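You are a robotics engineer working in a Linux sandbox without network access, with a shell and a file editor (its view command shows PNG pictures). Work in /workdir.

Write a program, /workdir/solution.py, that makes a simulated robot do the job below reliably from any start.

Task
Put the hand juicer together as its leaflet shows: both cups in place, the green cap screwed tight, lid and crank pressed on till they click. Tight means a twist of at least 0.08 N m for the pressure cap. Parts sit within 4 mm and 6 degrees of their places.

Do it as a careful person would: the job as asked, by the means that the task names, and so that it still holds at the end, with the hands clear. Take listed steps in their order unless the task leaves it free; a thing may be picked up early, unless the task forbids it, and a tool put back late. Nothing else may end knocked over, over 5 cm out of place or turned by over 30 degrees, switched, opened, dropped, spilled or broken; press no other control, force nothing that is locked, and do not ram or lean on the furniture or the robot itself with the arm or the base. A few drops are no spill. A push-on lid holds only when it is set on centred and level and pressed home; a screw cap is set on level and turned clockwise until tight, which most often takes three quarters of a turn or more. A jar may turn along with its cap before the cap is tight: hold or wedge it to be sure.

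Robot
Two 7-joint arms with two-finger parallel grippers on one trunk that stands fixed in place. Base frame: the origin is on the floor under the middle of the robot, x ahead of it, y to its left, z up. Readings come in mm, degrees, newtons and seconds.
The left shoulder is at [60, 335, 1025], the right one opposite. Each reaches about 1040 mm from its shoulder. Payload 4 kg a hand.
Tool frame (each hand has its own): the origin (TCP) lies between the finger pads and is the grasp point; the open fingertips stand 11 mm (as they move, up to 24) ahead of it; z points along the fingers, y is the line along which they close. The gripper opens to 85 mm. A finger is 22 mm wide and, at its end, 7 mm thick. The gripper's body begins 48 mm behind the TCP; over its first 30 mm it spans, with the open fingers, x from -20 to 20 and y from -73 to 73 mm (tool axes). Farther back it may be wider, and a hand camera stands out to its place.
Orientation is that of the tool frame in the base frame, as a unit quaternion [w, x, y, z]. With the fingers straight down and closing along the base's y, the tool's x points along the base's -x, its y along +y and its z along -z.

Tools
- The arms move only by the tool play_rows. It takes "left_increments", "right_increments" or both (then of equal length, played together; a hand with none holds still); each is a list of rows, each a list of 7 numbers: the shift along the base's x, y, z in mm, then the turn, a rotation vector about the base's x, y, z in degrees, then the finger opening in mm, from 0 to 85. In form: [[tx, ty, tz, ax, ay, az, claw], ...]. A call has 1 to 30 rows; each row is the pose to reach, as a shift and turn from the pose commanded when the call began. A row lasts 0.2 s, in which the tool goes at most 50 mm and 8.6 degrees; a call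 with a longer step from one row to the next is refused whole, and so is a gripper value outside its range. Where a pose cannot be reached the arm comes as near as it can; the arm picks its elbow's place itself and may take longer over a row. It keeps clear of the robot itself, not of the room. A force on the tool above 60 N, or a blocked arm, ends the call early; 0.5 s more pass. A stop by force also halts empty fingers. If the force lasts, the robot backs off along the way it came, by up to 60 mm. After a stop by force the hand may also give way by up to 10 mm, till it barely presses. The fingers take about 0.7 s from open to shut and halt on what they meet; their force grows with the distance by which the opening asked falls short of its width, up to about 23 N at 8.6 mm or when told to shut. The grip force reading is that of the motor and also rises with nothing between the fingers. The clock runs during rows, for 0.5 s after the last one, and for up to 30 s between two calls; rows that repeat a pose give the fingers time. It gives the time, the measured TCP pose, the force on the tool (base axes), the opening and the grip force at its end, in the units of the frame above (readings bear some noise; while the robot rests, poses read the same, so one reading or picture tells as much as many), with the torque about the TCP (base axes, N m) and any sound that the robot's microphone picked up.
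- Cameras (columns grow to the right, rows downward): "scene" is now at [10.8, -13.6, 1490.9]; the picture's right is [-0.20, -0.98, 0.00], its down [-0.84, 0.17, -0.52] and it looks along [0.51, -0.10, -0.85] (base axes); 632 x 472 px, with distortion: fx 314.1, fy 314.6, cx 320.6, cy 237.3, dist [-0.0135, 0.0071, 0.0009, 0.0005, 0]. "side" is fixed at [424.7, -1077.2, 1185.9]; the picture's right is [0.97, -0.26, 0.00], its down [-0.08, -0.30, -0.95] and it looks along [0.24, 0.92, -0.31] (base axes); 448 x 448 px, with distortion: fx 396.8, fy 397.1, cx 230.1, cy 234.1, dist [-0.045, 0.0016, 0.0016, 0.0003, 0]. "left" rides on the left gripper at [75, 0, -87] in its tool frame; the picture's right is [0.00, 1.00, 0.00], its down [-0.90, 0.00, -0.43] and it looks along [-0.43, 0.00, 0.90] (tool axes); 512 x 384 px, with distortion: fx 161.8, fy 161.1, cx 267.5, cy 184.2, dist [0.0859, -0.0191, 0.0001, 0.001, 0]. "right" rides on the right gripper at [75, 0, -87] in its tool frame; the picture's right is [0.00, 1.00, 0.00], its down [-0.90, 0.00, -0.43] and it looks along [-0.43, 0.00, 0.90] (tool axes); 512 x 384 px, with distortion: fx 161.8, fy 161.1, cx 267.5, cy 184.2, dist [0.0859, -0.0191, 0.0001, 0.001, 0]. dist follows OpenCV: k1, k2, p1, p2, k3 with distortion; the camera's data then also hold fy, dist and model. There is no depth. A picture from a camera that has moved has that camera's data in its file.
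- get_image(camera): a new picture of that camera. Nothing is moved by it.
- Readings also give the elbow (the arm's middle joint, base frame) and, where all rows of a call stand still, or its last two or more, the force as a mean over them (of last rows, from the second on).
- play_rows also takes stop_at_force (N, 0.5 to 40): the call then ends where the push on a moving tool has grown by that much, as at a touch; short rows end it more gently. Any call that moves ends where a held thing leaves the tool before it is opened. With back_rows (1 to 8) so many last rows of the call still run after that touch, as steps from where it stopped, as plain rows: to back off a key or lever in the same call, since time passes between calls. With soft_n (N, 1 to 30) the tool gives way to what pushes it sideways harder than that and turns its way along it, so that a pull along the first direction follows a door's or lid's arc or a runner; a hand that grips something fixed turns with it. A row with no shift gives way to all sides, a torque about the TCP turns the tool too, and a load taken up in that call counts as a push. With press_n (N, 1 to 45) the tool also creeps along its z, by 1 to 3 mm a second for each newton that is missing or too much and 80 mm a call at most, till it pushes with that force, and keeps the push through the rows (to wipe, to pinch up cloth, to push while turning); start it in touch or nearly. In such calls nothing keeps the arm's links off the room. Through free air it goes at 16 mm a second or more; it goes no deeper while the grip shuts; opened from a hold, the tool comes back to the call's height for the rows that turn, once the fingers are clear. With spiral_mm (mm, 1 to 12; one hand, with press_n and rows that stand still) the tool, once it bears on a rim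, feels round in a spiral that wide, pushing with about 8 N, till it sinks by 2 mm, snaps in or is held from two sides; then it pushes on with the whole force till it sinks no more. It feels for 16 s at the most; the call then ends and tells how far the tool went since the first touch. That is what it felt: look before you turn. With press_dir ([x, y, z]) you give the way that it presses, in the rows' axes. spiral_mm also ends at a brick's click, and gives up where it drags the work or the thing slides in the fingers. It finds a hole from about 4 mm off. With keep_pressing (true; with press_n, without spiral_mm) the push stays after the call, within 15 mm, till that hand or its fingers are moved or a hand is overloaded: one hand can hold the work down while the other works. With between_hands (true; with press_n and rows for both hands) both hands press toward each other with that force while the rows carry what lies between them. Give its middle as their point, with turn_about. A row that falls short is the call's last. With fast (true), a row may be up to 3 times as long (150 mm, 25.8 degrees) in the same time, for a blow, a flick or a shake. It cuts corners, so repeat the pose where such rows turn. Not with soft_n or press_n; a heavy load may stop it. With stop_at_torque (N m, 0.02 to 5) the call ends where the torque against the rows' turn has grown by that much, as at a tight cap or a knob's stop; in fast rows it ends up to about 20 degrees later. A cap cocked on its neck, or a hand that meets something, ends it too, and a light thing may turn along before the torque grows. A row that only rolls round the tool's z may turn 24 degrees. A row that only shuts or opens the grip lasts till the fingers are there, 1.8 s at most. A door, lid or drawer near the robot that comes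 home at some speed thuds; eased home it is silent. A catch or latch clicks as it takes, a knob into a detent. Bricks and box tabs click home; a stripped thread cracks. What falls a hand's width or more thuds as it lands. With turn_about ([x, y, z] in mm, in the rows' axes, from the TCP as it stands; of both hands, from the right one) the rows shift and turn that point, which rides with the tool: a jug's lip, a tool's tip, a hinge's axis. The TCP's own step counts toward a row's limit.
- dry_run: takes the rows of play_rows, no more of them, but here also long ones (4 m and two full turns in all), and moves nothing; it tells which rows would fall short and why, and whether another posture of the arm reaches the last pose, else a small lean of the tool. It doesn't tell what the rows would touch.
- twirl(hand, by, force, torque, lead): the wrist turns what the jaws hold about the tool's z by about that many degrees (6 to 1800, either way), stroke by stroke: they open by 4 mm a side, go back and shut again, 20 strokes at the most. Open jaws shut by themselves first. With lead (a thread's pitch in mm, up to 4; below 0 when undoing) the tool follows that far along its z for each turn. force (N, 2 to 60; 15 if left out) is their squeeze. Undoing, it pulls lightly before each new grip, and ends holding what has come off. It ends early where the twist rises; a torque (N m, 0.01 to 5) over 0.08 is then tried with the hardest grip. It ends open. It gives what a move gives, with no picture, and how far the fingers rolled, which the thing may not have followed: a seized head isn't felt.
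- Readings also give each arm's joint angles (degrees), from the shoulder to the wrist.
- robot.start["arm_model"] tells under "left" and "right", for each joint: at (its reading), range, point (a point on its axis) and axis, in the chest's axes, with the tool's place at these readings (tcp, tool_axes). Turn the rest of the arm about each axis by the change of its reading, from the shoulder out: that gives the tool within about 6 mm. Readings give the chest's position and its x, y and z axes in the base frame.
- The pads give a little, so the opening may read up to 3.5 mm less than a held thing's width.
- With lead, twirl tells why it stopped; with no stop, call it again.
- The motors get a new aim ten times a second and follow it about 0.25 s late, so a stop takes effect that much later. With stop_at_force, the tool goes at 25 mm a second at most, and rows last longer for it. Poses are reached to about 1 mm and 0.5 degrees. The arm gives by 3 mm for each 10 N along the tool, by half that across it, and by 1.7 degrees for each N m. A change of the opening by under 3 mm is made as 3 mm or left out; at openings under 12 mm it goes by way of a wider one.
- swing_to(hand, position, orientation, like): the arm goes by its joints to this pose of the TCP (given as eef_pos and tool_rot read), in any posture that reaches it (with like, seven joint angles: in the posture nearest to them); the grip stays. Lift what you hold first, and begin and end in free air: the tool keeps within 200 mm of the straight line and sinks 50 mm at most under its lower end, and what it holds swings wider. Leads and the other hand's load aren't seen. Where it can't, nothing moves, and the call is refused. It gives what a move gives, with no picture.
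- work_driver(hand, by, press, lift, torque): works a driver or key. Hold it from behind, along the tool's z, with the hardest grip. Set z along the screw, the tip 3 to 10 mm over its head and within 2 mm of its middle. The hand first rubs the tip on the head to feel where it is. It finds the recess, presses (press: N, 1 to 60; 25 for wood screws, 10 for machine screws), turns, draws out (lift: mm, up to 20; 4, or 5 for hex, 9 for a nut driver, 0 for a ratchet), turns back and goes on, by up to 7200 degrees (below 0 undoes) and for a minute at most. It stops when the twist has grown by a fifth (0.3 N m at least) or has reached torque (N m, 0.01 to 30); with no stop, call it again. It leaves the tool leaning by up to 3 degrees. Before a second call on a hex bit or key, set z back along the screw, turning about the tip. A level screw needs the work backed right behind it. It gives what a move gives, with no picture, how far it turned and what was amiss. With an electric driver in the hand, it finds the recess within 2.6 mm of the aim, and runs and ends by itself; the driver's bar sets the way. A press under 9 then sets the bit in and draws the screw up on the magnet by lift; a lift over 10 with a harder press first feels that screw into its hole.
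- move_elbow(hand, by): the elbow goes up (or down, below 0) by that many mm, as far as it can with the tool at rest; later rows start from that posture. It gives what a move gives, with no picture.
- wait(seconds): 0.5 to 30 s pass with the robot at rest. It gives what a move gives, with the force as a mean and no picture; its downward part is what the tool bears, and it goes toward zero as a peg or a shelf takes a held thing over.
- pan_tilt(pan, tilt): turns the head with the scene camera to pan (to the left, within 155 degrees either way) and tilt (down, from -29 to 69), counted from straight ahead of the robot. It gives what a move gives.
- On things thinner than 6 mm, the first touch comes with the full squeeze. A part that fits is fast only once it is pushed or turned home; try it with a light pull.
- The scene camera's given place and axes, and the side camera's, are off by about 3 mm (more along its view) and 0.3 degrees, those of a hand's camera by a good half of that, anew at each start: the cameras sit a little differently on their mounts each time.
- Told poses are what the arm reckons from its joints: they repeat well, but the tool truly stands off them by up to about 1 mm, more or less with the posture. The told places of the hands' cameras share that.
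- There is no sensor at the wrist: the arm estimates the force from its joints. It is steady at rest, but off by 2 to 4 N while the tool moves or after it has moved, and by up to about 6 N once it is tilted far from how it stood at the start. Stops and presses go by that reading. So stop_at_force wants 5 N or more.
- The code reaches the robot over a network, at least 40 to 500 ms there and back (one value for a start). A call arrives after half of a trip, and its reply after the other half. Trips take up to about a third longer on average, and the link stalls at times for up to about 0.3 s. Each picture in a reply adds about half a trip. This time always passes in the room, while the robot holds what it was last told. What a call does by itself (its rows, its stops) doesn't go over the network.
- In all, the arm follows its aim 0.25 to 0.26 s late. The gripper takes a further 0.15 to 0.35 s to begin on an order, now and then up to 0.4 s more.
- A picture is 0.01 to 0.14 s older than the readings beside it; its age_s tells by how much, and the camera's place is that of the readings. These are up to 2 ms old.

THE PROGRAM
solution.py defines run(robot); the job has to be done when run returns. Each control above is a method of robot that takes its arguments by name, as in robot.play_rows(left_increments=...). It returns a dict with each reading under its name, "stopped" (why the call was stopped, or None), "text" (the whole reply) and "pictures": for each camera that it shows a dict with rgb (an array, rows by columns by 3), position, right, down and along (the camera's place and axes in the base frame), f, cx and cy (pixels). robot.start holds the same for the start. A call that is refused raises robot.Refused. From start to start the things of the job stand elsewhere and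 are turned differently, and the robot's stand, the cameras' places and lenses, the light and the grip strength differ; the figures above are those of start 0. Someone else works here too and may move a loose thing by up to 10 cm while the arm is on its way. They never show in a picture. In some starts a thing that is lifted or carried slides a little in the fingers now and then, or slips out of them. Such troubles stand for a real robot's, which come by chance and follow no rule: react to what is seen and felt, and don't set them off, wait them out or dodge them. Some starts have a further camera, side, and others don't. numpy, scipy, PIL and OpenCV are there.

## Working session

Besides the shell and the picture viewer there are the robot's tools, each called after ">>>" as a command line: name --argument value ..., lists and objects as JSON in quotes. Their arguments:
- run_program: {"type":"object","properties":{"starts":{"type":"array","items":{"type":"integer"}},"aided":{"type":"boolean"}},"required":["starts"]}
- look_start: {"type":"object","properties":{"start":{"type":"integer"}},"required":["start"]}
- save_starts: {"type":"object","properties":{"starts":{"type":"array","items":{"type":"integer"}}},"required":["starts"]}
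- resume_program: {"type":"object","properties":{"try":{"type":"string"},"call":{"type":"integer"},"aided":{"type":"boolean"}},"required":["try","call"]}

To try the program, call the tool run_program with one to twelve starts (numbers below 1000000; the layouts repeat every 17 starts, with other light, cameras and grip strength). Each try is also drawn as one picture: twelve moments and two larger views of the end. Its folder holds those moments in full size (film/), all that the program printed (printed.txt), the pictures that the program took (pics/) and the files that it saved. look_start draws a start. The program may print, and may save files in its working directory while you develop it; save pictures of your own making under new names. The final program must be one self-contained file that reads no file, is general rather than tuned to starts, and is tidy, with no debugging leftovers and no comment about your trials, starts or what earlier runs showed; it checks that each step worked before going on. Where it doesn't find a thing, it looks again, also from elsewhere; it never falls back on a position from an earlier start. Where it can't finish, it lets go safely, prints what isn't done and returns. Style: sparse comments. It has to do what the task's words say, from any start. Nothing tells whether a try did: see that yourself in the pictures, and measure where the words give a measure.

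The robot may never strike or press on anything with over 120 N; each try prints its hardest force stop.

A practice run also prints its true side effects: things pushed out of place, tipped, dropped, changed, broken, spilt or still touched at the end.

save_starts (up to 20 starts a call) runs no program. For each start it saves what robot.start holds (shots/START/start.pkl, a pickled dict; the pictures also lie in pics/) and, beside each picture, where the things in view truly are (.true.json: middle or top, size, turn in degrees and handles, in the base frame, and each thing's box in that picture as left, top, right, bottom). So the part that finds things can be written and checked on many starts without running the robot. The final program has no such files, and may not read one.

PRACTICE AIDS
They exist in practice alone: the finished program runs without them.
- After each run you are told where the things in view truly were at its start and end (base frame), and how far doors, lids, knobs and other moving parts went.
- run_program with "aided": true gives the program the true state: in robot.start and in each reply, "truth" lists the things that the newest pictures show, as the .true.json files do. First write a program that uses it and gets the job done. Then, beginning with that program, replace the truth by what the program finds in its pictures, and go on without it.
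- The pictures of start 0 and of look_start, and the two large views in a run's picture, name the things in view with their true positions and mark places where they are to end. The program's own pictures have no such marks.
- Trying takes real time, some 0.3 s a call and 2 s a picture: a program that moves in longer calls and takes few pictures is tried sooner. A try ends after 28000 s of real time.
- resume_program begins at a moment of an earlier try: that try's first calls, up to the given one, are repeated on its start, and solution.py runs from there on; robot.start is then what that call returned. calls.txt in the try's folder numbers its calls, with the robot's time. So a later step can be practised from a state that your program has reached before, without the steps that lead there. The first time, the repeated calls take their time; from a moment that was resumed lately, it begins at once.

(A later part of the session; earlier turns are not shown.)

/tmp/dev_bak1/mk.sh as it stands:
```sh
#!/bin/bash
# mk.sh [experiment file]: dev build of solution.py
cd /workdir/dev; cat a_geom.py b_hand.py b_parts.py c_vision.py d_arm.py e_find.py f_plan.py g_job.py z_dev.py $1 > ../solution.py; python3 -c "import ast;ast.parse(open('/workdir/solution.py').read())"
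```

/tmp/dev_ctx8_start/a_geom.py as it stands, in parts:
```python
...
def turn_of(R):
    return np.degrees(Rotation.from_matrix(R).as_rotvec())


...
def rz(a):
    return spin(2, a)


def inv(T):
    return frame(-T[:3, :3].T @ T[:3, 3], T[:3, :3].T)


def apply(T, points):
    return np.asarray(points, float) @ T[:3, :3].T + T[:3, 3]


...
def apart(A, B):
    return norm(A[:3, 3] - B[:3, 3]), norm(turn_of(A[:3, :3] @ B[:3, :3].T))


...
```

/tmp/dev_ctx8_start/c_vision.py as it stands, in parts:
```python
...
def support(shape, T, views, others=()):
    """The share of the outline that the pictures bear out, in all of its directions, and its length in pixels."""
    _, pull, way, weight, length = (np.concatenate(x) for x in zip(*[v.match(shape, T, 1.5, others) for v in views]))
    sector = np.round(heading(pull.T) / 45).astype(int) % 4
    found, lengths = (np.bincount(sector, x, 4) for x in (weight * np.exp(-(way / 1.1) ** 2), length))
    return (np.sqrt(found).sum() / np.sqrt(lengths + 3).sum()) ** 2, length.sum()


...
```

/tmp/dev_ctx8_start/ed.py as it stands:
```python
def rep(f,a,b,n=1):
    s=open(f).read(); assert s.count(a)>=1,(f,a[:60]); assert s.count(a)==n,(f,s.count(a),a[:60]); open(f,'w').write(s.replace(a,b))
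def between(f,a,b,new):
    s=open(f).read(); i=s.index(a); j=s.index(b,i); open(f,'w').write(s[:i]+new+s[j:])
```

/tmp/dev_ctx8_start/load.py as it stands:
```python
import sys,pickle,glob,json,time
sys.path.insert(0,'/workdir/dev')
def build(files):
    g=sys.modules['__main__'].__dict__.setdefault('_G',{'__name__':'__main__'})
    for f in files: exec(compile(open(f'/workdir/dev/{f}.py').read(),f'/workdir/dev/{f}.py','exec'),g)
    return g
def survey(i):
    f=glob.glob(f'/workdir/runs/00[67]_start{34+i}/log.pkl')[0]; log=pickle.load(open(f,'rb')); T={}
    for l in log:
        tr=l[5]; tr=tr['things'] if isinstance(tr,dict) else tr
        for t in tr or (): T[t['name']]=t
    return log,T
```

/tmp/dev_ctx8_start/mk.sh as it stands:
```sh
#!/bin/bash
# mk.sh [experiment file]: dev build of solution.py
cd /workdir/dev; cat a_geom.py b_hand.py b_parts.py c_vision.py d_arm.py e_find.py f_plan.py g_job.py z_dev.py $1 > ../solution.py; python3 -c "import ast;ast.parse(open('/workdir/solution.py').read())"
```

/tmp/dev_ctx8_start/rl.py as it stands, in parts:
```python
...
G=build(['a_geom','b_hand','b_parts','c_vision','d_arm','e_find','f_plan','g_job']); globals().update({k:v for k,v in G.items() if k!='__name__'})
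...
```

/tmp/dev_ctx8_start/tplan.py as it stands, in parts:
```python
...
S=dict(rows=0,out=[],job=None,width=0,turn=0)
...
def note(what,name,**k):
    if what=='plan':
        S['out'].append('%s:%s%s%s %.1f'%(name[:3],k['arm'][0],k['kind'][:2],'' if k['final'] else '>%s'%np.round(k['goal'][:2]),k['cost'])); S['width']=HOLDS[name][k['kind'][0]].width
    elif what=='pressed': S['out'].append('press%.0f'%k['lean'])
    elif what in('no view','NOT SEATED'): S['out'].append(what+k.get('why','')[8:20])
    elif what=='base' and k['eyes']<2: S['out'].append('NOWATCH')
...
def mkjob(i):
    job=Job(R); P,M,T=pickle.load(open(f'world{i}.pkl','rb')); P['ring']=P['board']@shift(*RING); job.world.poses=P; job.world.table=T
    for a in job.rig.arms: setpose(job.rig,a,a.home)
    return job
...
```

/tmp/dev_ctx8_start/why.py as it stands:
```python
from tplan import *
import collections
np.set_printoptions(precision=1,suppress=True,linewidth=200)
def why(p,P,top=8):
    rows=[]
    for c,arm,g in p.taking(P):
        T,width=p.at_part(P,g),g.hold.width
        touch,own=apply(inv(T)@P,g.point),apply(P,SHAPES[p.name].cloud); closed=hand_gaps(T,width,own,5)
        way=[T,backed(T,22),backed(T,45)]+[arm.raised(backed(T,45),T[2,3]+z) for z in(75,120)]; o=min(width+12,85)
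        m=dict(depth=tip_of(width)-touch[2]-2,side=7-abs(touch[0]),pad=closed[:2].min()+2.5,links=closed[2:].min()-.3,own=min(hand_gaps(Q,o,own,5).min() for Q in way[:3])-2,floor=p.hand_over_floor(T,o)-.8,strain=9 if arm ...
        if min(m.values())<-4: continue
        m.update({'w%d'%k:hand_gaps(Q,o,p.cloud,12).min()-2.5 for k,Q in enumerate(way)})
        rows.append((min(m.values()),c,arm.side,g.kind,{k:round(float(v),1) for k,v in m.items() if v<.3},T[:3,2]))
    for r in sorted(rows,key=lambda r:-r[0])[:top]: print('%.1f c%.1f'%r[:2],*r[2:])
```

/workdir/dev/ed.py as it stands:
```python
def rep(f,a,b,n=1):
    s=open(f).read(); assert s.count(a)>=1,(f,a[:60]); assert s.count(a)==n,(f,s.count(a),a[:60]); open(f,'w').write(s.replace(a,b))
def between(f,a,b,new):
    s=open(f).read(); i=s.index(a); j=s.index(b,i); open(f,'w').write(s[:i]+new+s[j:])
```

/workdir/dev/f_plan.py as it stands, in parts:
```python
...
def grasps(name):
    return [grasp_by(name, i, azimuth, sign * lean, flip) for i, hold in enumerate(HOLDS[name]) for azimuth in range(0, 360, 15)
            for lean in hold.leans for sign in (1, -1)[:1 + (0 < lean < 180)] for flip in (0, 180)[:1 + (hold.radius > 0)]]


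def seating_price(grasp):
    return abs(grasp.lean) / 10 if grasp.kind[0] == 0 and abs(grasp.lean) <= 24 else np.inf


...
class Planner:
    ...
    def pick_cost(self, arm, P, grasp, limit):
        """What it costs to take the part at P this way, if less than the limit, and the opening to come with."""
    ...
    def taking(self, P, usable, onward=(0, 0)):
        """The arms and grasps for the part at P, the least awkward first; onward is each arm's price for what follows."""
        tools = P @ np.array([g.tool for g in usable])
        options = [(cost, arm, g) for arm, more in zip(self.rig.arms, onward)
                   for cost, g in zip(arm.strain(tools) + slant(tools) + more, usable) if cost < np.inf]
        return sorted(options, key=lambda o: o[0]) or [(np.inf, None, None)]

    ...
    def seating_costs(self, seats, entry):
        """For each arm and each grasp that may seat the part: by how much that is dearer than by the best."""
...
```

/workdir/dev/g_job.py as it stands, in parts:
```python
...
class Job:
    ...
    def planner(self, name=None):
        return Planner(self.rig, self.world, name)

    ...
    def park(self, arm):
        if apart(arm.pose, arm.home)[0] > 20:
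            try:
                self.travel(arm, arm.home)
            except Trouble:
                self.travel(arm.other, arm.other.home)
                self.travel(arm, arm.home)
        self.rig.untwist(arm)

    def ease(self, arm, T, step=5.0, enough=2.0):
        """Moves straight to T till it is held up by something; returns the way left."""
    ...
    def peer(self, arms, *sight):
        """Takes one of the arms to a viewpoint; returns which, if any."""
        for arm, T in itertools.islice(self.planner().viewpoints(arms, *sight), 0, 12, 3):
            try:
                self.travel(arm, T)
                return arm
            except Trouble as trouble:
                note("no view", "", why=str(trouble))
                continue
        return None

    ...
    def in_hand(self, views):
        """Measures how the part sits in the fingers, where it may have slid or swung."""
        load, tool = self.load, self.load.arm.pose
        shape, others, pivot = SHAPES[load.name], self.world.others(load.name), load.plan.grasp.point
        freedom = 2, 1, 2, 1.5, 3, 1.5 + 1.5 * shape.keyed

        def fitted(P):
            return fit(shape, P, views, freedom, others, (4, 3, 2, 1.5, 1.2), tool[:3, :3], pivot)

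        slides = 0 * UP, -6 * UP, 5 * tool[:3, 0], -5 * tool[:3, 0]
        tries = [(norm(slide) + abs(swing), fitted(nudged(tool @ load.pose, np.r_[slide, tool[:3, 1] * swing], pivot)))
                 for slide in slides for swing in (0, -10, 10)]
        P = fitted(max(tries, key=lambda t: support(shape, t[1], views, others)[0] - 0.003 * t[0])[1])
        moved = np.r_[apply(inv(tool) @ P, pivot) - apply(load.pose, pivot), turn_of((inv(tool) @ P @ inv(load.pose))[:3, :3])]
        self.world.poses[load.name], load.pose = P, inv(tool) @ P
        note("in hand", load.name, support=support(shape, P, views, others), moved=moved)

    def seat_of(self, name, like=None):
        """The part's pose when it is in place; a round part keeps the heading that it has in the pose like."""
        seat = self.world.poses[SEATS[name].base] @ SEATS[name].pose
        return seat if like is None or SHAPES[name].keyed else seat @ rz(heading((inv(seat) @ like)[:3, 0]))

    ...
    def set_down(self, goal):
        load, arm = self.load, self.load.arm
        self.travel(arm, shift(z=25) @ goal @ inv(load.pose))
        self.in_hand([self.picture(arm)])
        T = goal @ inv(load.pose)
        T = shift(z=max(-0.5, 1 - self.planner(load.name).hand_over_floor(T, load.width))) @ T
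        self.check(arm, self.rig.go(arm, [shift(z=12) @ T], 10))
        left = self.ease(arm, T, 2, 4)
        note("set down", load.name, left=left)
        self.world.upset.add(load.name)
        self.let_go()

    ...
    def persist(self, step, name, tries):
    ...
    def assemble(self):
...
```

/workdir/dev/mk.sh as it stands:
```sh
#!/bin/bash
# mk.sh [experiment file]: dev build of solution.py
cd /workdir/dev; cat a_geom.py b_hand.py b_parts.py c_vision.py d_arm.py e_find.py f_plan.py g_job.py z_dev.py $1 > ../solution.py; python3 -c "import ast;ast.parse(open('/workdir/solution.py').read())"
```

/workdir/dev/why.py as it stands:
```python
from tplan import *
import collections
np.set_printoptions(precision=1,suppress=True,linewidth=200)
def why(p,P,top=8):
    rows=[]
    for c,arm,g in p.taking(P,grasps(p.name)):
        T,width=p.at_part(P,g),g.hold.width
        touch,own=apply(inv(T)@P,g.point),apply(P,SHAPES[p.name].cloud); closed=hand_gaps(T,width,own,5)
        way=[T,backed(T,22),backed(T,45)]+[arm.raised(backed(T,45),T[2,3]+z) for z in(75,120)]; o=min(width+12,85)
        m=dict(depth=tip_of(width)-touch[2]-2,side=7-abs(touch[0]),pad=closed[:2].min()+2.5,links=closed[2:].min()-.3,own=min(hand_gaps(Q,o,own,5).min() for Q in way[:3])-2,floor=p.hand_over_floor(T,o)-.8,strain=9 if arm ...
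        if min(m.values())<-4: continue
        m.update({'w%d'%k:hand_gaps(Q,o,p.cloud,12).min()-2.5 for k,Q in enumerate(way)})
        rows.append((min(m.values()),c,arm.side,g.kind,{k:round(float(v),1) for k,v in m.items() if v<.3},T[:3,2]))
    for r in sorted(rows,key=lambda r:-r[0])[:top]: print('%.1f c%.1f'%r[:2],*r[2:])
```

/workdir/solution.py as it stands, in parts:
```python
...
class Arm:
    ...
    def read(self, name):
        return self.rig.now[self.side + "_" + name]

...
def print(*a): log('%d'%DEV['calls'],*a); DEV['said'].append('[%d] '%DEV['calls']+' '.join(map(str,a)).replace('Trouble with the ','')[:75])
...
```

```bash
cd /workdir/dev; cat c_vision.py
```

```text
# ---------------------------------------------------------------- pictures

def above(x, limit, width):
    return 0.5 + 0.5 * np.tanh((x - limit) / (2 * width))


# Functions of log red/green, log green/blue and log brightness, each relative to the board.
COLOURS = {
    "green": lambda a, b, v: above(-a, 0.2, 0.04) * above(b - a, 0.25, 0.05),
    "orange": lambda a, b, v: above(a + b + 0.45 * v, 0.2, 0.06),
    "brown": lambda a, b, v: above(a - b, 0.03, 0.04) * above(a, 0.07, 0.04) * above(-v, 0.35, 0.1),
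    "black": lambda a, b, v: above(-a - b - 0.15 * v, 0.0, 0.05) * above(-v, 0.45, 0.12),
    "steel": lambda a, b, v: above(-a - b, 0.0, 0.07) * above(-v, 0.0, 0.15),
    "grey": lambda a, b, v: above(-a - b, 0.15, 0.05),
    "pale": lambda a, b, v: above(-a - b, 0.15, 0.05) * above(v, -0.2, 0.1),
    "clear": lambda a, b, v: np.clip(0.5 - a - b, 0, 1) * above(v, -0.9, 0.1),
}


class View:
    """One picture with its camera. mount is the camera's offset from its told place; hand is the tool that bears it."""

    def __init__(self, picture, mount, hand=None, opening=85.0, strangers=()):
        axes = np.array([picture[k] for k in ("right", "down", "along")], float).T
        self.told = frame(picture["position"], Rotation.from_matrix(axes).as_matrix())
        self.mount, self.hand = mount, hand
        self.focal = vec(picture["f"], picture.get("fy", picture["f"]))
        self.centre = vec(picture["cx"], picture["cy"]) - 0.5
        self.dist = picture.get("dist", np.zeros(5))
        self.rgb = cv2.GaussianBlur(np.asarray(picture["rgb"], np.float32), (0, 0), 0.6)
        self.gx, self.gy = (cv2.Scharr(self.rgb, -1, *d, scale=1 / 32) for d in ((1, 0), (0, 1)))
        self.grain = 1.5 + float(np.median(norm(self.gx)))
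        self.free = np.zeros(self.rgb.shape[:2], np.float32)
        self.free[2:-2, 2:-2] = 1
        if hand is not None:
            self.mask(hand, hand_pieces(opening)[:-3])
        for T, width in strangers:
            self.mask(T, hand_pieces(width))
        xx, xy, yy = ((a * b).sum(2) for a, b in ((self.gx, self.gx), (self.gx, self.gy), (self.gy, self.gy)))
        ways = np.dstack([xx - yy, 2 * xy]) * (self.free / (xx + yy + (3 * self.grain) ** 2))[..., None]
        self.ways = cv2.GaussianBlur(ways, (0, 0), 1.2)
        self.tones, self.likes = np.log(self.rgb + 8), {}

    def balance(self, board):
        """Takes the board's wood as the measure of colour and brightness."""
        grid = np.mgrid[-400:400:40j, -160:160:16j, 12:12:1j].reshape(3, -1).T
        uv = self.project(apply(board, grid))
        tones = sample(self.tones, uv[sample(self.free, uv) > 0.99])
        wood = tones[(tones[:, 0] - tones[:, 2] > 0.25) & (tones[:, 0] - tones[:, 1] < 0.33)]
        if len(wood) < 20:
            wood = tones if len(tones) else self.tones.reshape(-1, 3)
        self.tones -= np.median(wood, 0)
        return self

    def like(self, colour):
        if colour not in self.likes:
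            r, g, b = cv2.split(self.tones)
            self.likes[colour] = COLOURS[colour](r - g, g - b, g) * self.free
        return self.likes[colour]

    def paint(self, mask, points):
        uv = self.project(points)
        uv = uv[uv[:, 0] > -1e4]
        if len(uv):
            cv2.fillConvexPoly(mask, cv2.convexHull(np.round(uv).astype(np.int32)), 1)

    @property
    def pose(self):
        return self.told @ self.mount

    @property
    def eye(self):
        return self.pose[:3, 3]

    def mask(self, T, pieces):
        """Leaves out the pixels that these pieces of a hand at T cover."""
        hidden = np.zeros(self.free.shape, np.uint8)
        for piece in pieces:
            self.paint(hidden, apply(T, filled(piece)))
        self.free[cv2.dilate(hidden, np.ones((3, 3), np.uint8)) > 0] = 0

    def shifted(self, by):
        view = copy.copy(self)
        view.told = frame(by) @ self.told
        return view

    def shows(self, point, others=()):
        return sample(self.free, self.project(point[None]))[0] > 0.5 and not covered(point[None], self.eye, others)[0]

    def unmasked(self):
        view = copy.copy(self)
        view.free = np.ones_like(self.free)
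        return view

    def project(self, points):
        P = self.pose
        c = (points - P[:3, 3]) @ P[:3, :3]
        x, y = c[..., 0] / np.maximum(c[..., 2], 1), c[..., 1] / np.maximum(c[..., 2], 1)
        k1, k2, p1, p2, k3 = self.dist
        r2 = x * x + y * y
        q = np.minimum(r2, 3.6)
        k = 1 + q * (k1 + q * (k2 + q * k3))
        uv = np.stack([x * k + 2 * p1 * x * y + p2 * (r2 + 2 * x * x),
                       y * k + 2 * p2 * x * y + p1 * (r2 + 2 * y * y)], -1) * self.focal + self.centre
        uv[r2 > 9] = -2e4
        return uv

    def slopes(self, points):
        """Pixels, and how they move per mm along each axis."""
        uv = self.project(points + np.vstack([np.zeros(3), np.eye(3)])[:, None])
        return uv[0], (uv[1:] - uv[0]).transpose(1, 2, 0)

    def outline(self, shape, T, others=()):
        """The shape's edge points that show: places, pixels, pixel normals, pixel slopes, pixel lengths."""
        p, tangent, out = shape.edges(apply(inv(T), self.eye))
        p, tangent, out = apply(T, p), tangent @ T[:3, :3].T, out @ T[:3, :3].T
        uv, J = self.slopes(p)
        seen = sample(self.free, uv) > 0.99
        seen[seen] = ~covered(p[seen] + 0.5 * out[seen], self.eye, others)
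        along = np.einsum("nij,nj->ni", J[seen], tangent[seen])
        return p[seen], uv[seen], unit(along[:, ::-1] * vec(1, -1)), J[seen], norm(along) * shape.gap

    def match(self, shape, T, reach, others=()):
        """For each edge point: its place, pixels per mm across the edge, the way to the picture's edge, a weight."""
        p, uv, n, J, length = self.outline(shape, T, others)
        if len(p) < 4:
            return np.zeros((0, 3)), np.zeros((0, 3)), np.zeros(0), np.zeros(0), np.zeros(0)
        offsets = np.arange(-np.ceil(reach) - 0.5, np.ceil(reach) + 0.6, 0.5)
        at = uv[:, None] + offsets[:, None] * n[:, None]
        gx, gy = sample(self.gx, at), sample(self.gy, at)
        nx, ny = n[:, 0, None, None], n[:, 1, None, None]
        across = norm(gx * nx + gy * ny)
        clean = np.maximum(across ** 2 - 3 * norm(gy * nx - gx * ny) ** 2, 0) * (sample(self.free, at) > 0.99)
        strength = (clean / (across ** 2 + (1.5 * self.grain) ** 2))[:, 1:-1]
        before, here, after = across[:, :-2], across[:, 1:-1], across[:, 2:]
        strength *= (here >= before) & (here > after)
        best = np.argmax(strength * here ** 0.25 * np.exp(-(offsets[1:-1] / reach) ** 2), 1)
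        i = np.arange(len(p)), best
        fine = 0.25 * (after[i] - before[i]) / np.maximum(2 * here[i] - before[i] - after[i], 1e-6)
        length = np.minimum(length, 3.0)
        return p, np.einsum("ni,nij->nj", n, J), offsets[1:-1][best] + np.clip(fine, -0.3, 0.3), strength[i] * length, length


def sample(image, uv):
    flat = np.asarray(uv, np.float32).reshape(-1, 2)
    padded = np.zeros((len(flat) // 256 + 1, 256, 2), np.float32)
    padded.reshape(-1, 2)[:len(flat)] = flat
    found = cv2.remap(image, padded, None, cv2.INTER_LINEAR).reshape((-1,) + image.shape[2:])
    return found[:len(flat)].reshape(np.shape(uv)[:-1] + image.shape[2:])


def covered(points, eye, others):
    hit = np.zeros(len(points), bool)
    for shape, T in others:
        middle, ray = apply(T, shape.middle) - points, eye - points
        t = np.clip((middle * ray).sum(1) / (ray * ray).sum(1), 0, 1)
        near = ~hit & (norm(middle - t[:, None] * ray) < shape.radius)
        if near.any():
            hit[near] = shape.hides(apply(inv(T), points[near]), apply(inv(T), eye))
    return hit


def lever(points, pull, pivot):
    return np.c_[pull, np.radians(np.cross(points - pivot, pull))]


def robust_step(A, way, weight, reach, so_far):
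    step = np.zeros(len(so_far))
    for _ in range(4):
        w = weight / (1 + ((way - A @ step) / (0.3 * reach)) ** 2) / (1 + reach ** 2)
        step = np.linalg.solve((A.T * w) @ A + np.eye(len(step)), (A.T * w) @ way - so_far)
    return step


def fit(shape, T, views, freedom, others=(), reaches=(4, 3, 2, 1.5, 1.2), axes=np.eye(3), pivot=None, focus=np.inf):
    """Moves the pose T onto the pictures' edges, most of all those within focus of the pivot.

    freedom holds the likely errors along and about axes, in mm and degrees.
    """
    pivot = shape.middle if pivot is None else pivot
    basis = np.kron(np.eye(2), axes) * np.asarray(freedom, float)
    total = np.zeros(6)
    for reach in reaches:
        p, pull, way, weight, _ = (np.concatenate(x) for x in zip(*[v.match(shape, T, reach, others) for v in views]))
        weight = weight / (1 + (norm(p - apply(T, pivot)) / focus) ** 4)
        step = robust_step(lever(p, pull, apply(T, pivot)) @ basis, way, weight, reach, total)
        T, total = nudged(T, basis @ step, pivot), total + step
    return T


def support(shape, T, views, others=()):
    """The share of the outline that the pictures bear out, in all of its directions, and its length in pixels."""
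    _, pull, way, weight, length = (np.concatenate(x) for x in zip(*[v.match(shape, T, 1.5, others) for v in views]))
    sector = np.round(heading(pull.T) / 45).astype(int) % 4
    found, lengths = (np.bincount(sector, x, 4) for x in (weight * np.exp(-(way / 1.1) ** 2), length))
    return (np.sqrt(found).sum() / np.sqrt(lengths + 3).sum()) ** 2, length.sum()


def patches(shape, T, view, others):
    """Pixels and pixel slopes of the shape's coloured faces that show, by colour."""
    p, eye = shape.skin + 0.5 * shape.normals, apply(inv(T), view.eye)
    facing = np.flatnonzero(((shape.normals * unit(eye - p)).sum(1) > 0.3) & (shape.colours != ""))
    facing = facing[::len(facing) // 80 + 1]
    facing = facing[~shape.hides(p[facing], eye)]
    p = apply(T, p[facing])
    uv, J = view.slopes(p)
    seen = (sample(view.free, uv) > 0.99) & ~covered(p, view.eye, others)
    colours = shape.colours[facing]
    return [(c, uv[seen & (colours == c)], J[seen & (colours == c)]) for c in sorted(set(colours[seen]))]


def colouring(shape, T, views, others=()):
    found = {}
    for view in views:
        for colour, uv, _ in patches(shape, T, view, others):
            found.setdefault(colour, []).extend(sample(view.like(colour), uv))
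    return np.prod([np.mean(x) for x in found.values()]) ** (1 / len(found)) if found else 0.0


def scan(shape, T, views, others, radius, step, coloured=True):
    """The best level shift of the pose T, with its score."""
    ticks = np.arange(-radius, radius + 0.1, step)
    shifts = np.array(list(itertools.product(ticks, ticks)), np.float32)
    edge, count, tint, tinted = np.zeros(len(shifts)), 20, np.zeros(len(shifts)), 5

    def moved(uv, J):
        return uv + (shifts @ J[:, :, :2].reshape(-1, 2).T).reshape(len(shifts), -1, 2)

    for view in views:
        _, uv, n, J, _ = view.outline(shape, T, others)
        uv, n, J = (x[::len(n) // 90 + 1] for x in (uv, n, J))
        doubled = np.c_[n[:, 0] ** 2 - n[:, 1] ** 2, 2 * n[:, 0] * n[:, 1]]
        edge += sample(view.ways, moved(uv, J)).reshape(len(shifts), -1) @ doubled.ravel()
        count += len(uv)
        for colour, uv, J in patches(shape, T, view, others) if coloured else ():
            tint += sample(view.like(colour), moved(uv[::2], J[::2])).sum(1)
            tinted += len(uv[::2])
    score = edge / count * (0.3 + tint / tinted)
    return score.max(), shift(*shifts[score.argmax()]) @ T


def calibrate(views, shape, T, freedom, trust):
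    """Corrects the cameras' mounts in place, from their own fingertips and from a shape that they all see."""
    mounts = list({id(v.mount): v.mount for v in views}.values())
    slack = vec(2, 2, 3, 0.2, 0.2, 0.2)
    scale = np.r_[freedom, np.tile(slack, len(mounts))]
    total = np.r_[np.zeros(6), np.concatenate([np.r_[m[:3, 3], turn_of(m[:3, :3])] / slack for m in mounts])]
    bare = {view: view.unmasked() for view in views if view.hand is not None}
    for reach in (3, 2, 1.5, 1.2, 1.2) if trust else (6, 5, 4, 3, 2):
        rows = []
        for view in views:
            column = 6 + 6 * [m is view.mount for m in mounts].index(True)
            targets = [(view, shape, T, trust)] + ([(bare[view], PADS, view.hand, 1.0)] if view in bare else [])
            for seen_in, target, pose, share in targets:
                p, pull, way, weight, _ = seen_in.match(target, pose, reach)
                A = np.zeros((len(p), len(scale)))
                A[:, :6] = lever(p, pull, apply(T, shape.middle)) * (target is shape)
                A[:, column:column + 6] = -lever(p, pull, view.eye) @ np.kron(np.eye(2), view.pose[:3, :3])
                rows.append((A * scale, way, weight * share))
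        step = robust_step(*(np.concatenate(x) for x in zip(*rows)), reach, total)
        total, change = total + step, (step * scale).reshape(-1, 6)
        T = nudged(T, change[0], shape.middle)
        for mount, d in zip(mounts, change[1:]):
            mount[:] = mount @ frame(d[:3], turn(d[3:]))
    return T
```

```bash
cd /workdir/dev; cat > fin.py <<'EOF'
"""Builds the final solution.py: the modules without the development hooks."""
import ast,sys
src=''.join(open(f'/workdir/dev/{m}.py').read() for m in 'a_geom b_hand b_parts c_vision d_arm e_find f_plan g_job'.split())
drop=set()
for n in ast.walk(ast.parse(src)):
    if isinstance(n,ast.Expr) and isinstance(n.value,ast.Call) and getattr(n.value.func,'id','') in('note','peek','checkpoint'):
        drop|=set(range(n.lineno,n.end_lineno+1))
out=''.join(l for i,l in enumerate(src.splitlines(True),1) if i not in drop)
tree=ast.parse(out)
for f in ast.walk(tree):
    if isinstance(f,ast.FunctionDef):
        st={n.id for n in ast.walk(f) if isinstance(n,ast.Name) and isinstance(n.ctx,ast.Store)}|{h.name for h in ast.walk(f) if isinstance(h,ast.ExceptHandler) and h.name}|{a.arg for a in f.args.args}
        ld={n.id for n in ast.walk(f) if isinstance(n,ast.Name) and isinstance(n.ctx,ast.Load)}
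        if st-ld-{'_','self'}: print('unused in',f.name,st-ld-{'_','self'})
used={n.id for n in ast.walk(tree) if isinstance(n,ast.Name) and isinstance(n.ctx,ast.Load)}|{n.attr for n in ast.walk(tree) if isinstance(n,ast.Attribute) and isinstance(n.ctx,ast.Load)}
defs={n.name for n in ast.walk(tree) if isinstance(n,(ast.FunctionDef,ast.ClassDef))}|{n.id for s in tree.body if isinstance(s,ast.Assign) for n in ast.walk(s) if isinstance(n,ast.Name) and isinstance(n.ctx,ast.Store)}|{n.attr for n in ast.walk(tree) if isinstance(n,ast.Attribute) and isinstance(n.ctx,ast.Store)}
print('never used:',defs-used-{'run','__init__'}); print(len(out.splitlines()),'lines, longest',max(map(len,out.splitlines())))
open(sys.argv[1] if sys.argv[1:] else '/workdir/solution.py','w').write(out)
EOF
python3 fin.py /tmp/final.py; cut -c1-330 /tmp/tplan.txt
```

```text
unused in creases {'gap'}
unused in peer {'trouble'}
unused in in_hand {'moved'}
unused in set_down {'left'}
never used: set()
1992 lines, longest 140
0: pul:l(0, 0) 0.0, jui:r(0, 0) 0.0, bow:l(0, 12) 2.1, cap:l(0, 16) 1.8, sea:r(0, 0) 0.0, str:r(2, 68)>[ 724. -348.] 18.2, str:r(0, 0) 1.2, aug:r(0, 8) 0.8, lid:r(0, 12) 1.4, press0, pus:r(0, 8) 1.9, cra:r(0, 45)>[ 681. -395.] 7.2, cra:r(0, 8) 1.0, press8 | 517s sim, 36s cpu
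1: pul:l(0, 0) 0.0, jui:r(0, 8) 0.8, bow:l(0, 12) 1.7, cap:l(0, 16) 1.9, sea:l(0, 8) 2.3, str:r(1, 90)>[ 724. -346.] 11.9, str:r(0, -20) 10.5, aug:r(0, 8) 1.1, lid:r(0, -20) 3.1, press8, pus:r(0, 12) 2.4, cra:l(1, -55)>[646. 198.] 7.7, cra:l(0, 16) 2.4, press8 | 535s sim, 48s cpu
```

```bash
cd /workdir/dev; cat > t.py <<'EOF'
from ed import *
f='g_job.py'
rep(f,'''            except Trouble as trouble:
                note("no view", "", why=str(trouble))
                continue''','''            except Trouble:
                note("no view", "", why=str(__import__("sys").exc_info()[1]))
                continue''')
between(f,'        moved = np.r_[','    def seat_of','''        note("in hand", load.name, support=support(shape, P, views, others),
             moved=np.r_[apply(inv(tool) @ P, pivot) - apply(load.pose, pivot), turn_of((inv(tool) @ P @ inv(load.pose))[:3, :3])])
        self.world.poses[load.name], load.pose = P, inv(tool) @ P

''')
rep(f,'''        left = self.ease(arm, T, 2, 4)
        note("set down", load.name, left=left)
''','''        self.ease(arm, T, 2, 4)
        note("set down", load.name, left=apart(arm.pose, T)[0])
''')
EOF
python3 t.py; python3 fin.py /tmp/final.py; sleep 420; cut -c1-330 /tmp/tplan.txt; cat /tmp/tsyn.txt
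```

```text
unused in creases {'gap'}
never used: set()
1991 lines, longest 140
0: pul:l(0, 0) 0.0, jui:r(0, 0) 0.0, bow:l(0, 12) 2.1, cap:l(0, 16) 1.8, sea:r(0, 0) 0.0, str:r(2, 68)>[ 724. -348.] 18.2, str:r(0, 0) 1.2, aug:r(0, 8) 0.8, lid:r(0, 12) 1.4, press0, pus:r(0, 8) 1.9, cra:r(0, 45)>[ 681. -395.] 7.2, cra:r(0, 8) 1.0, press8 | 517s sim, 36s cpu
1: pul:l(0, 0) 0.0, jui:r(0, 8) 0.8, bow:l(0, 12) 1.7, cap:l(0, 16) 1.9, sea:l(0, 8) 2.3, str:r(1, 90)>[ 724. -346.] 11.9, str:r(0, -20) 10.5, aug:r(0, 8) 1.1, lid:r(0, -20) 3.1, press8, pus:r(0, 12) 2.4, cra:l(1, -55)>[646. 198.] 7.7, cra:l(0, 16) 2.4, press8 | 535s sim, 48s cpu
2: pul:r(0, 0) 0.4, jui:r(0, 0) 0.0, bow:l(0, 8) 1.4, cap:l(0, 8) 0.8, sea:r(0, 0) 0.5, str:r(0, 0) 1.2, aug:r(0, 0) 0.6, lid:r(0, 8) 1.0, press0, pus:r(0, 8) 4.9, cra:l(1, 90)>[469. 218.] 10.5, cra:l(1, 55)>[474. 214.] 5.1, cra:r(0, 8) 2.0, press0 | 527s sim, 35s cpu
3: pul:l(0, -12) 1.3, jui:r(0, 110)>[ 573. -376.] 8.5, jui:r(0, -24) 8.6, bow:l(0, 0) 0.1, cap:l(0, 90)>[469. 228.] 7.4, cap:l(0, -24) 6.2, sea:r(0, 0) 0.0, str:r(1, 70)>[ 556. -315.] 9.4, str:r(0, 16) 7.8, aug:r(0, 0) 0.0, lid:r(0, 0) 0.0, press0, pus:r(0, 0) 0.9, cra:r(1, 70)>[ 607. -284.] 10.4, cra:r(0, 0) 0.2, press0 | 573s 
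4: pul:l(0, 0) 0.2, jui:r(0, 0) 0.3, bow:l(0, 0) 0.0, cap:l(0, 0) 0.0, sea:l(0, 0) 0.0, str:r(2, 62)>[ 584. -136.] 6.7, str:r(0, 0) 1.6, aug:l(0, 0) 0.7, lid:r(0, -12) 2.3, press0, pus:l(0, 0) 0.8, cra:l(1, -55)>[503. 349.] 5.3, cra:l(0, 0) 0.2, press0 | 551s sim, 34s cpu
5: pul:l(0, 0) 0.0, jui:r(0, 0) 0.0, bow:l(0, 8) 1.2, cap:l(0, 0) 0.0, sea:r(0, 0) 0.4, str:r(0, 0) 1.2, aug:r(0, 8) 0.9, lid:r(0, 12) 1.8, press8, pus:r(0, 12) 2.3, cra:l(1, -90)>[556. 199.] 11.0, cra:l(1, -45)>[551. 203.] 3.7, cra:l(0, 12) 2.5, press8 | 535s sim, 31s cpu
6: pul:l(0, 0) 0.0, jui:r(0, 0) 0.0, bow:l(0, 0) 0.0, cap:l(0, 0) 0.0, sea:r(0, 24) 11.2, str:r(0, 0) 1.6, aug:l(0, 0) 0.1, lid:r(0, 8) 2.4, press0, pus:r(0, 8) 2.6, cra:l(1, 45)>[490. 365.] 4.1, cra:l(0, 0) 0.2, press0 | 519s sim, 29s cpu
7: pul:l(0, 0) 0.0, jui:r(0, 0) 0.3, bow:l(0, 8) 1.6, cap:r(0, 0) 0.0, sea:r(0, 0) 0.0, str:r(0, 0) 1.2, aug:r(0, 0) 0.0, lid:r(0, 0) 0.0, press0, pus:r(0, 0) 0.8, cra:l(1, -125)>[457. 118.] 10.2, cra:l(1, -45)>[487. 137.] 2.7, cra:r(0, 0) 0.8, press0 | 521s sim, 30s cpu
8: pul:l(0, 0) 0.2, jui:r(0, -110)>[ 526. -173.] 9.3, jui:r(0, -24) 5.0, bow:l(0, 0) 0.0, cap:l(0, 0) 0.0, sea:l(0, 0) 0.2, str:r(0, 0) 1.2, aug:r(0, 8) 1.0, lid:r(0, 8) 2.2, press0, pus:l(0, 0) 1.0, cra:r(0, 45)>[ 638. -257.] 6.7, cra:r(0, 0) 1.1, press0 | 536s sim, 36s cpu
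9: pul:l(0, 0) 0.1, jui:r(0, 0) 0.0, bow:l(0, 0) 0.5, cap:l(0, 0) 0.1, sea:r(0, 0) 0.4, str:r(0, 0) 1.2, aug:r(0, 0) 0.1, lid:r(0, 8) 1.4, press0, pus:r(0, 8) 1.8, cra:r(0, 0) 0.2, press0 | 471s sim, 15s cpu
10: pul:l(0, 0) 0.3, jui:r(0, 0) 0.1, bow:l(0, 0) 0.1, cap:l(0, 0) 0.1, sea:r(0, -8) 1.8, str:r(0, 0) 1.2, aug:r(0, 0) 0.1, lid:r(0, 8) 0.8, press0, pus:r(0, 0) 1.0, cra:l(1, -110)>[496. 249.] 10.8, cra:l(1, -45)>[496. 270.] 2.6, cra:l(0, 0) 0.5, press0 | 545s sim, 31s cpu
11: pul:l(0, 0) 0.7, jui:r(0, 0) 0.0, bow:l(0, 0) 0.1, cap:l(0, 0) 0.2, sea:r(0, 0) 0.5, str:l(1, 70)>[461. 245.] 8.3, str:l(0, 8) 4.1, aug:r(0, 0) 0.0, lid:r(0, 0) 0.0, press0, pus:r(0, 0) 1.0, cra:l(1, -45)>[489. 236.] 4.0, cra:l(0, 0) 0.3, press0 | 536s sim, 29s cpu
12: cap:r(1, 16)>[521.  41.] 7.0, pul:l(0, 0) 0.0, jui:r(0, 0) 0.0, bow:l(0, 8) 1.1, cap:l(0, 0) 0.1, sea:l(0, 8) 1.4, str:r(0, 8) 3.1, aug:r(0, 16) 1.8, lid:r(0, 20) 2.9, press16, pus:l(0, 20) 3.5, cra:r(1, 62)>[ 793. -294.] 8.0, cra:r(0, 16) 1.8, press16 | 534s sim, 39s cpu
13: pul:r(0, 12) 2.1, jui:l(0, 8) 2.2, bow:l(0, 8) 1.0, cap:r(0, 8) 2.0, sea:l(0, 8) 1.5, str:r(0, 0) 1.6, aug:r(0, 12) 1.5, lid:r(0, 8) 1.0, press8, pus:l(0, 8) 2.1, cra:l(1, -55)>[429.  52.] 4.4, cra:r(0, 12) 1.7, press16 | 515s sim, 23s cpu
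14: pul:l(0, 110)>[683. 324.] 8.5, pul:l(0, 45)>[663. 291.] 2.1, pul:l(0, 0) 0.0, jui:r(0, 0) 0.0, bow:l(0, 0) 0.0, cap:l(0, -70)>[461. 232.] 8.8, cap:l(0, -24) 6.2, sea:r(0, 0) 0.4, str:r(0, 0) 1.2, aug:r(0, 8) 1.3, lid:r(0, 16) 2.7, press0, pus:l(0, 8) 1.9, cra:r(1, 62)>[ 688. -250.] 7.9, cra:r(0, 8) 1.2, press8 | 608s sim, 43
15: pul:l(0, 0) 0.0, jui:r(0, 0) 0.0, bow:l(0, 0) 0.0, cap:l(0, -8) 0.8, sea:l(0, 0) 0.0, str:r(0, 0) 1.2, aug:r(0, 0) 0.2, lid:r(0, -8) 1.9, press0, pus:l(0, 0) 1.2, cra:l(1, 90)>[448. 320.] 11.1, cra:l(1, -62)>[507. 361.] 5.2, cra:l(0, 0) 0.2, press0 | 537s sim, 31s cpu
16: pul:l(0, 0) 0.1, jui:r(0, 0) 0.0, bow:l(0, 0) 0.0, cap:l(0, 0) 0.0, sea:l(0, 0) 0.1, str:r(0, 8) 3.9, aug:l(0, 0) 0.5, lid:r(0, 24) 4.6, press0, pus:l(0, 8) 3.5, cra:l(1, -45)>[520. 381.] 3.4, cra:l(0, 0) 0.2, press0 | 508s sim, 22s cpu
0 stand 544 -106 -95:  | 36s
1 stand 680 -82 -86:  | 20s
2 stand 550 72 -94:  | 20s
3 stand 547 68 91:  | 21s
4 stand 592 110 -94:  | 20s
5 stand 653 -4 88:  | 20s
6 stand 559 -30 -91:  | 24s
7 stand 669 63 -93:  | 29s
8 stand 687 -42 -87: near164 right ['<genexpr>', 'peer', 'travel', 'go'] | 23s
9 stand 547 24 -87:  | 18s
10 stand 532 76 -94:  | 38s
11 stand 590 23 -95:  | 26s
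12 stand 679 -71 -93:  | 18s
13 stand 752 81 88:  | 35s
```

```bash
sleep 560; tail -n +15 /tmp/tsyn.txt
```

```text
14 stand 562 47 -86:  | 34s
15 stand 653 -36 -95:  | 24s
16 stand 576 -93 -92:  | 18s
17 stand 522 13 -91:  | 37s
18 stand 633 -50 -94:  | 18s
19 stand 675 -52 -94:  | 29s
20 stand 582 -87 -90: near161 left ['<genexpr>', 'peer', 'travel', 'go'] | 27s
21 stand 611 48 -94:  | 34s
22 stand 530 -95 -88:  | 21s
23 stand 618 -85 -94:  | 29s
24 stand 571 17 -90:  | 25s
25 stand 461 -26 89:  | 25s
26 stand 537 -99 -88:  | 18s
27 stand 553 -87 -92:  | 21s
28 stand 660 91 85:  | 35s
29 stand 591 4 -92: Trouble with the cap: there is no way to take it., STOP cap at [767. 155. 754.] tilt 90 | 70s
30 stand 576 -94 -89:  | 33s
31 stand 504 40 -90:  | 19s
32 stand 604 -28 -92:  | 30s
33 stand 604 94 -92: near165 right ['<genexpr>', 'peer', 'travel', 'go'], near165 right ['insert', 'park', 'travel', 'go'] | 30s
34 stand 664 -59 -88:  | 25s
35 stand 522 96 94:  | 17s
36 stand 570 91 -91: near165 left ['<genexpr>', 'peer', 'travel', 'go'], near163 left ['insert', 'park', 'travel', 'go'] | 28s
37 stand 622 -99 -88: cra:l(1, 90)>[511. 132.] 34.7 | 24s
38 stand 540 51 -89:  | 19s
39 stand 598 -84 -92:  | 26s
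40 stand 629 102 -94:  | 25s
41 stand 644 -86 -87:  | 13s
42 stand 674 103 92:  | 21s
43 stand 499 -110 -87:  | 17s
44 stand 542 -22 -85:  | 25s
45 stand 596 61 -87:  | 35s
46 stand 505 -52 -89:  | 28s
47 stand 641 -8 -94:  | 24s
48 stand 609 3 -88:  | 25s
49 stand 609 -25 -89:  | 25s
50 stand 657 11 -85:  | 26s
51 stand 551 -56 -93:  | 26s
52 stand 605 4 -95:  | 29s
53 stand 634 -39 -86:  | 28s
54 stand 607 -83 91: near162 left ['<genexpr>', 'peer', 'travel', 'go'] | 39s
55 stand 664 -65 -93:  | 25s
```

```bash
cd /workdir/dev; sleep 30; cat > t.py <<'EOF'
from tsyn import *
from why import why
job=mkjob(3)
def stop(job,name):
    if name=='cap': raise KeyError
G['checkpoint']=stop
try: job.assemble()
except KeyError: pass
job.persist(job.put_in_place,'cap',1)
print(S['out']); P=job.world.poses['cap']; print(P.round(2))
p=job.planner('cap'); seats=[job.seat_of('cap')@rz(a) for a in range(0,360,15)]
c=p.seating_costs(seats,22); us=[g for g in grasps('cap') if seating_price(g)<np.inf]
for k in range(2):
    for lean in (0,8,-8,24,-24): print(k,lean,min(x for x,g in zip(c[k],us) if g.lean==lean))
for cost,arm,g in p.taking(P,us)[:5]: print(cost,arm.side,g.kind,p.pick_cost(arm,P,g,99))
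EOF
python3 t.py; cd /tmp/dev_ctx8_start; grep -n "workdir" rl.py load.py tplan.py
```

```text
['pul:l(0, -12) 1.3', 'jui:r(0, 110)>[ 573. -376.] 8.5', 'jui:r(0, -24) 8.6', 'bow:l(0, 0) 0.1', 'cap:l(0, 90)>[469. 228.] 7.4']
[[ -0.4  -0.8   0.5 469. ]
 [  0.2   0.4   0.9 227.9]
 [ -0.9   0.5  -0.  765.6]
 [  0.    0.    0.    1. ]]
0 0 0.0
0 8 0.8
0 -8 0.8
0 24 2.4
0 -24 2.4
1 0 0.6968317144181873
1 8 1.4688684788847473
1 -8 1.472615706937109
1 24 3.015430354034453
1 -24 3.3805969870299934
2.6094674556212984 left (0, 24, 0) (inf, None)
2.8292119105959825 left (0, 24, 0) (inf, None)
2.8292119105959865 left (0, 24, 0) (inf, None)
3.031513501475593 left (0, -24, 0) (np.float64(9.251947601232011), 41)
3.3481212610747297 left (0, -24, 0) (np.float64(0.42937034948551467), 51)
rl.py:9:    L=pickle.load(open(glob.glob(f'/workdir/runs/{run}*/log.pkl')[0],'rb'))
rl.py:31:OUT='/workdir/pics/s.png'
load.py:2:sys.path.insert(0,'/workdir/dev')
load.py:5:    for f in files: exec(compile(open(f'/workdir/dev/{f}.py').read(),f'/workdir/dev/{f}.py','exec'),g)
load.py:8:    f=glob.glob(f'/workdir/runs/00[67]_start{34+i}/log.pkl')[0]; log=pickle.load(open(f,'rb')); T={}
tplan.py:4:    start=pickle.load(open('/workdir/shots/0/start.pkl','rb'))
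```

```bash
cd /workdir/runs; for r in 120 122 133; do grep " plan " 033_start$r/notes.txt | sed 's/.*plan //; s/opening.*//' | grep "strainer\|cap\|cup"; echo; done; tail -n 4 /tmp/tsyn.txt
```

```text
pulp cup: arm=left kind=[0 0 0] cost=0.00 final=True 
juice cup: arm=right kind=[0 8 0] cost=0.80 final=True 
juice cup: arm=right kind=[0 0 0] cost=0.00 final=True 
juice cup: arm=right kind=[0 0 0] cost=0.03 final=True 
cap: arm=left kind=[0 16 0] cost=1.92 final=True 
strainer: arm=right kind=[1 90 0] cost=12.12 final=False 
strainer: arm=right kind=[0 45 0] cost=3.45 final=False 
strainer: arm=right kind=[0 0 180] cost=1.18 final=True 

pulp cup: arm=left kind=[0 -12 0] cost=1.29 final=True 
juice cup: arm=right kind=[0 110 0] cost=8.54 final=False 
juice cup: arm=right kind=[0 -24 0] cost=6.20 final=True 
cap: arm=left kind=[0 90 0] cost=7.36 final=False 
cap: arm=left kind=[0 -24 0] cost=6.17 final=True 
cap: arm=left kind=[0 135 0] cost=32.77 final=False 
cap: arm=left kind=[1 45 0] cost=2.43 final=False 
cap: arm=left kind=[0 0 0] cost=0.00 final=True 
strainer: arm=right kind=[1 62 0] cost=9.32 final=False 
strainer: arm=right kind=[0 8 0] cost=4.24 final=True 

pulp cup: arm=left kind=[0 110 0] cost=8.47 final=False 
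pulp cup: arm=left kind=[0 -45 0] cost=2.25 final=False 
pulp cup: arm=left kind=[0 0 0] cost=0.03 final=True 
juice cup: arm=right kind=[0 0 0] cost=0.00 final=True 
cap: arm=left kind=[1 110 0] cost=8.70 final=False 
cap: arm=left kind=[0 35 0] cost=1.83 final=False 
cap: arm=left kind=[0 0 0] cost=0.11 final=True 
strainer: arm=right kind=[0 0 180] cost=1.18 final=True 

56 stand 493 111 -88:  | 44s
57 stand 584 78 -92:  | 29s
58 stand 666 -59 -93:  | 17s
59 stand 655 -88 -91:  | 25s
```

```bash
cd /workdir/runs; grep -n "cap" 033_start122/notes.txt | grep -v stroke | cut -c1-190 | sed -n 2,45p
```

```text
56:156 266s located cap: score=0.46 by=0.95 err[-0.4 -0.3 0.2] tilt 91:90
57:156 266s ends cap: votes=[] err[-0.4 -0.3 0.2] tilt 91:90
59:160 273s ends cap: votes=[0.69] err[-0.4 -0.3 0.2] tilt 91:90
60:160 273s plan cap: arm=left kind=[0 90 0] cost=7.36 final=False opening=51 goal=[469.3 228.7 766.1] err[-0.4 -0.3 0.2] tilt 91:90
61:164 281s pregrasp cap: score=0.52 err[-0.4 -0.3 0.2] tilt 91:90
62:167 286s gripped cap: width=29.10 expected=29 err[-0.4 0.4 -0.1] tilt 91:89
63:169 288s in hand cap: support=[0.63 104.9] moved=[-1.3 0.13 0.61 0.00 0.97 0.11] err[-0.9 -0.4 -0.7] tilt 90:89
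64:173 293s in hand cap: support=[0.69 103.3] moved=[-0.16 -0.15 0.55 0.00 -0.03 0.05] err[-0.6 -0.5 -0.8] tilt 90:89
65:175 297s set down cap: left=0.51 err[-0.0 -1.1 -1.2] tilt 90:89
67:185 310s located cap: score=0.66 by=1.81 err[0.3 -0.3 -1.0] tilt 90:90
68:185 310s ends cap: votes=[0.52] err[0.3 -0.3 -1.0] tilt 90:90
69:185 310s plan cap: arm=left kind=[0 -24 0] cost=6.17 final=True opening=51 goal=[493.7 90.2 860.9] err[0.3 -0.3 -1.0] tilt 90:90
70:190 317s pregrasp cap: score=0.70 err[0.3 -0.3 -1.0] tilt 90:90
71:193 323s gripped cap: width=29.40 expected=29 err[0.3 -0.2 -1.0] tilt 90:90
72:195 324s in hand cap: support=[0.68 99.1] moved=[0.21 -0.09 0.35 0.12 0.81 -0.06] err[0.1 -0.8 -1.3] tilt 91:90
75:198 Trouble with the cap: it slipped out of the fingers.
76:211 345s wide cap: score=0.69 at=[488.4 269.3 769.7] 
77:217 353s located cap: score=0.71 by=0.32 err[0.6 -0.5 -0.4] tilt 180:180
78:217 353s ends cap: votes=[0.94 0.75] err[0.6 -0.5 -0.4] tilt 180:180
79:217 353s plan cap: arm=left kind=[0 135 0] cost=32.77 final=False opening=51 goal=[478.4 304.3 766.1] err[0.6 -0.5 -0.4] tilt 180:180
81:222 365s pregrasp cap: score=0.52 err[0.6 -0.5 -0.4] tilt 180:180
82:225 371s gripped cap: width=29.40 expected=29 err[0.6 -0.6 -0.5] tilt 180:180
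83:227 373s in hand cap: support=[0.64 121.8] moved=[-1.2 0.18 1.4 -0.12 -1.1 0.11] err[1.7 0.8 -0.1] tilt 179:180
85:232 384s in hand cap: support=[0.47 122.6] moved=[0.01 0.00 -0.27 -0.00 1.2 -0.00] err[-0.7 0.2 -1.9] tilt 89:89
86:234 388s set down cap: left=0.46 err[-0.1 -0.4 -1.2] tilt 90:90
87:243 400s located cap: score=0.61 by=1.69 err[0.4 0.1 -0.7] tilt 90:90
88:243 400s ends cap: votes=[0.50] err[0.4 0.1 -0.7] tilt 90:90
89:243 400s plan cap: arm=left kind=[1 45 0] cost=2.43 final=False opening=51 goal=[533.8 236.4 752.0] err[0.4 0.1 -0.7] tilt 90:90
90:247 408s pregrasp cap: score=0.45 err[0.4 0.1 -0.7] tilt 90:90
91:250 414s gripped cap: width=29.10 expected=29 err[0.4 -0.9 -0.7] tilt 90:90
92:252 415s in hand cap: support=[0.43 122.2] moved=[1.4 0.28 0.74 -0.41 -1.3 -0.42] err[-0.1 0.1 -0.9] tilt 91:90
93:256 422s in hand cap: support=[0.57 120.9] moved=[0.09 0.07 -0.54 0.10 0.60 0.10] err[0.3 0.3 0.8] tilt 1:2
94:258 426s set down cap: left=1.53 err[0.1 0.5 1.0] tilt 0:2
95:267 438s located cap: score=0.55 by=1.21 err[0.1 -0.1 -0.1] tilt 0:0
96:267 438s ends cap: votes=[0.93 0.75] err[0.1 -0.1 -0.1] tilt 0:0
97:267 438s plan cap: arm=left kind=[0 0 0] cost=0.00 final=True opening=51 goal=[493.7 90.2 860.9] err[0.1 -0.1 -0.1] tilt 0:0
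98:271 446s pregrasp cap: score=0.42 err[0.1 -0.1 -0.1] tilt 0:0
99:274 452s gripped cap: width=29.40 expected=29 err[0.1 -0.2 -0.2] tilt 0:0
100:276 453s in hand cap: support=[0.57 116.2] moved=[-0.03 -0.11 1.2 -0.29 1.5 0.00] err[0.7 0.5 -0.8] tilt 2:0
102:283 463s in hand cap: support=[0.45 127.7] moved=[0.03 0.51 -0.60 -0.12 0.53 0.00] err[0.5 0.3 -0.7] tilt 0:1
104:285 469s lowered cap: left=-0.41 force=[0.60 -1.4 0.10] err[-0.6 0.1 -1.4] tilt 0:0
106:290 478s seated cap: share=0.47 off=[0.28 0.26 -0.31] tilt=0.52 yaw=0.00 err[-0.2 -0.3 0.1] tilt 0:0
```

```bash
cd /workdir/dev; ./mk.sh
```

```text
(no output)
```

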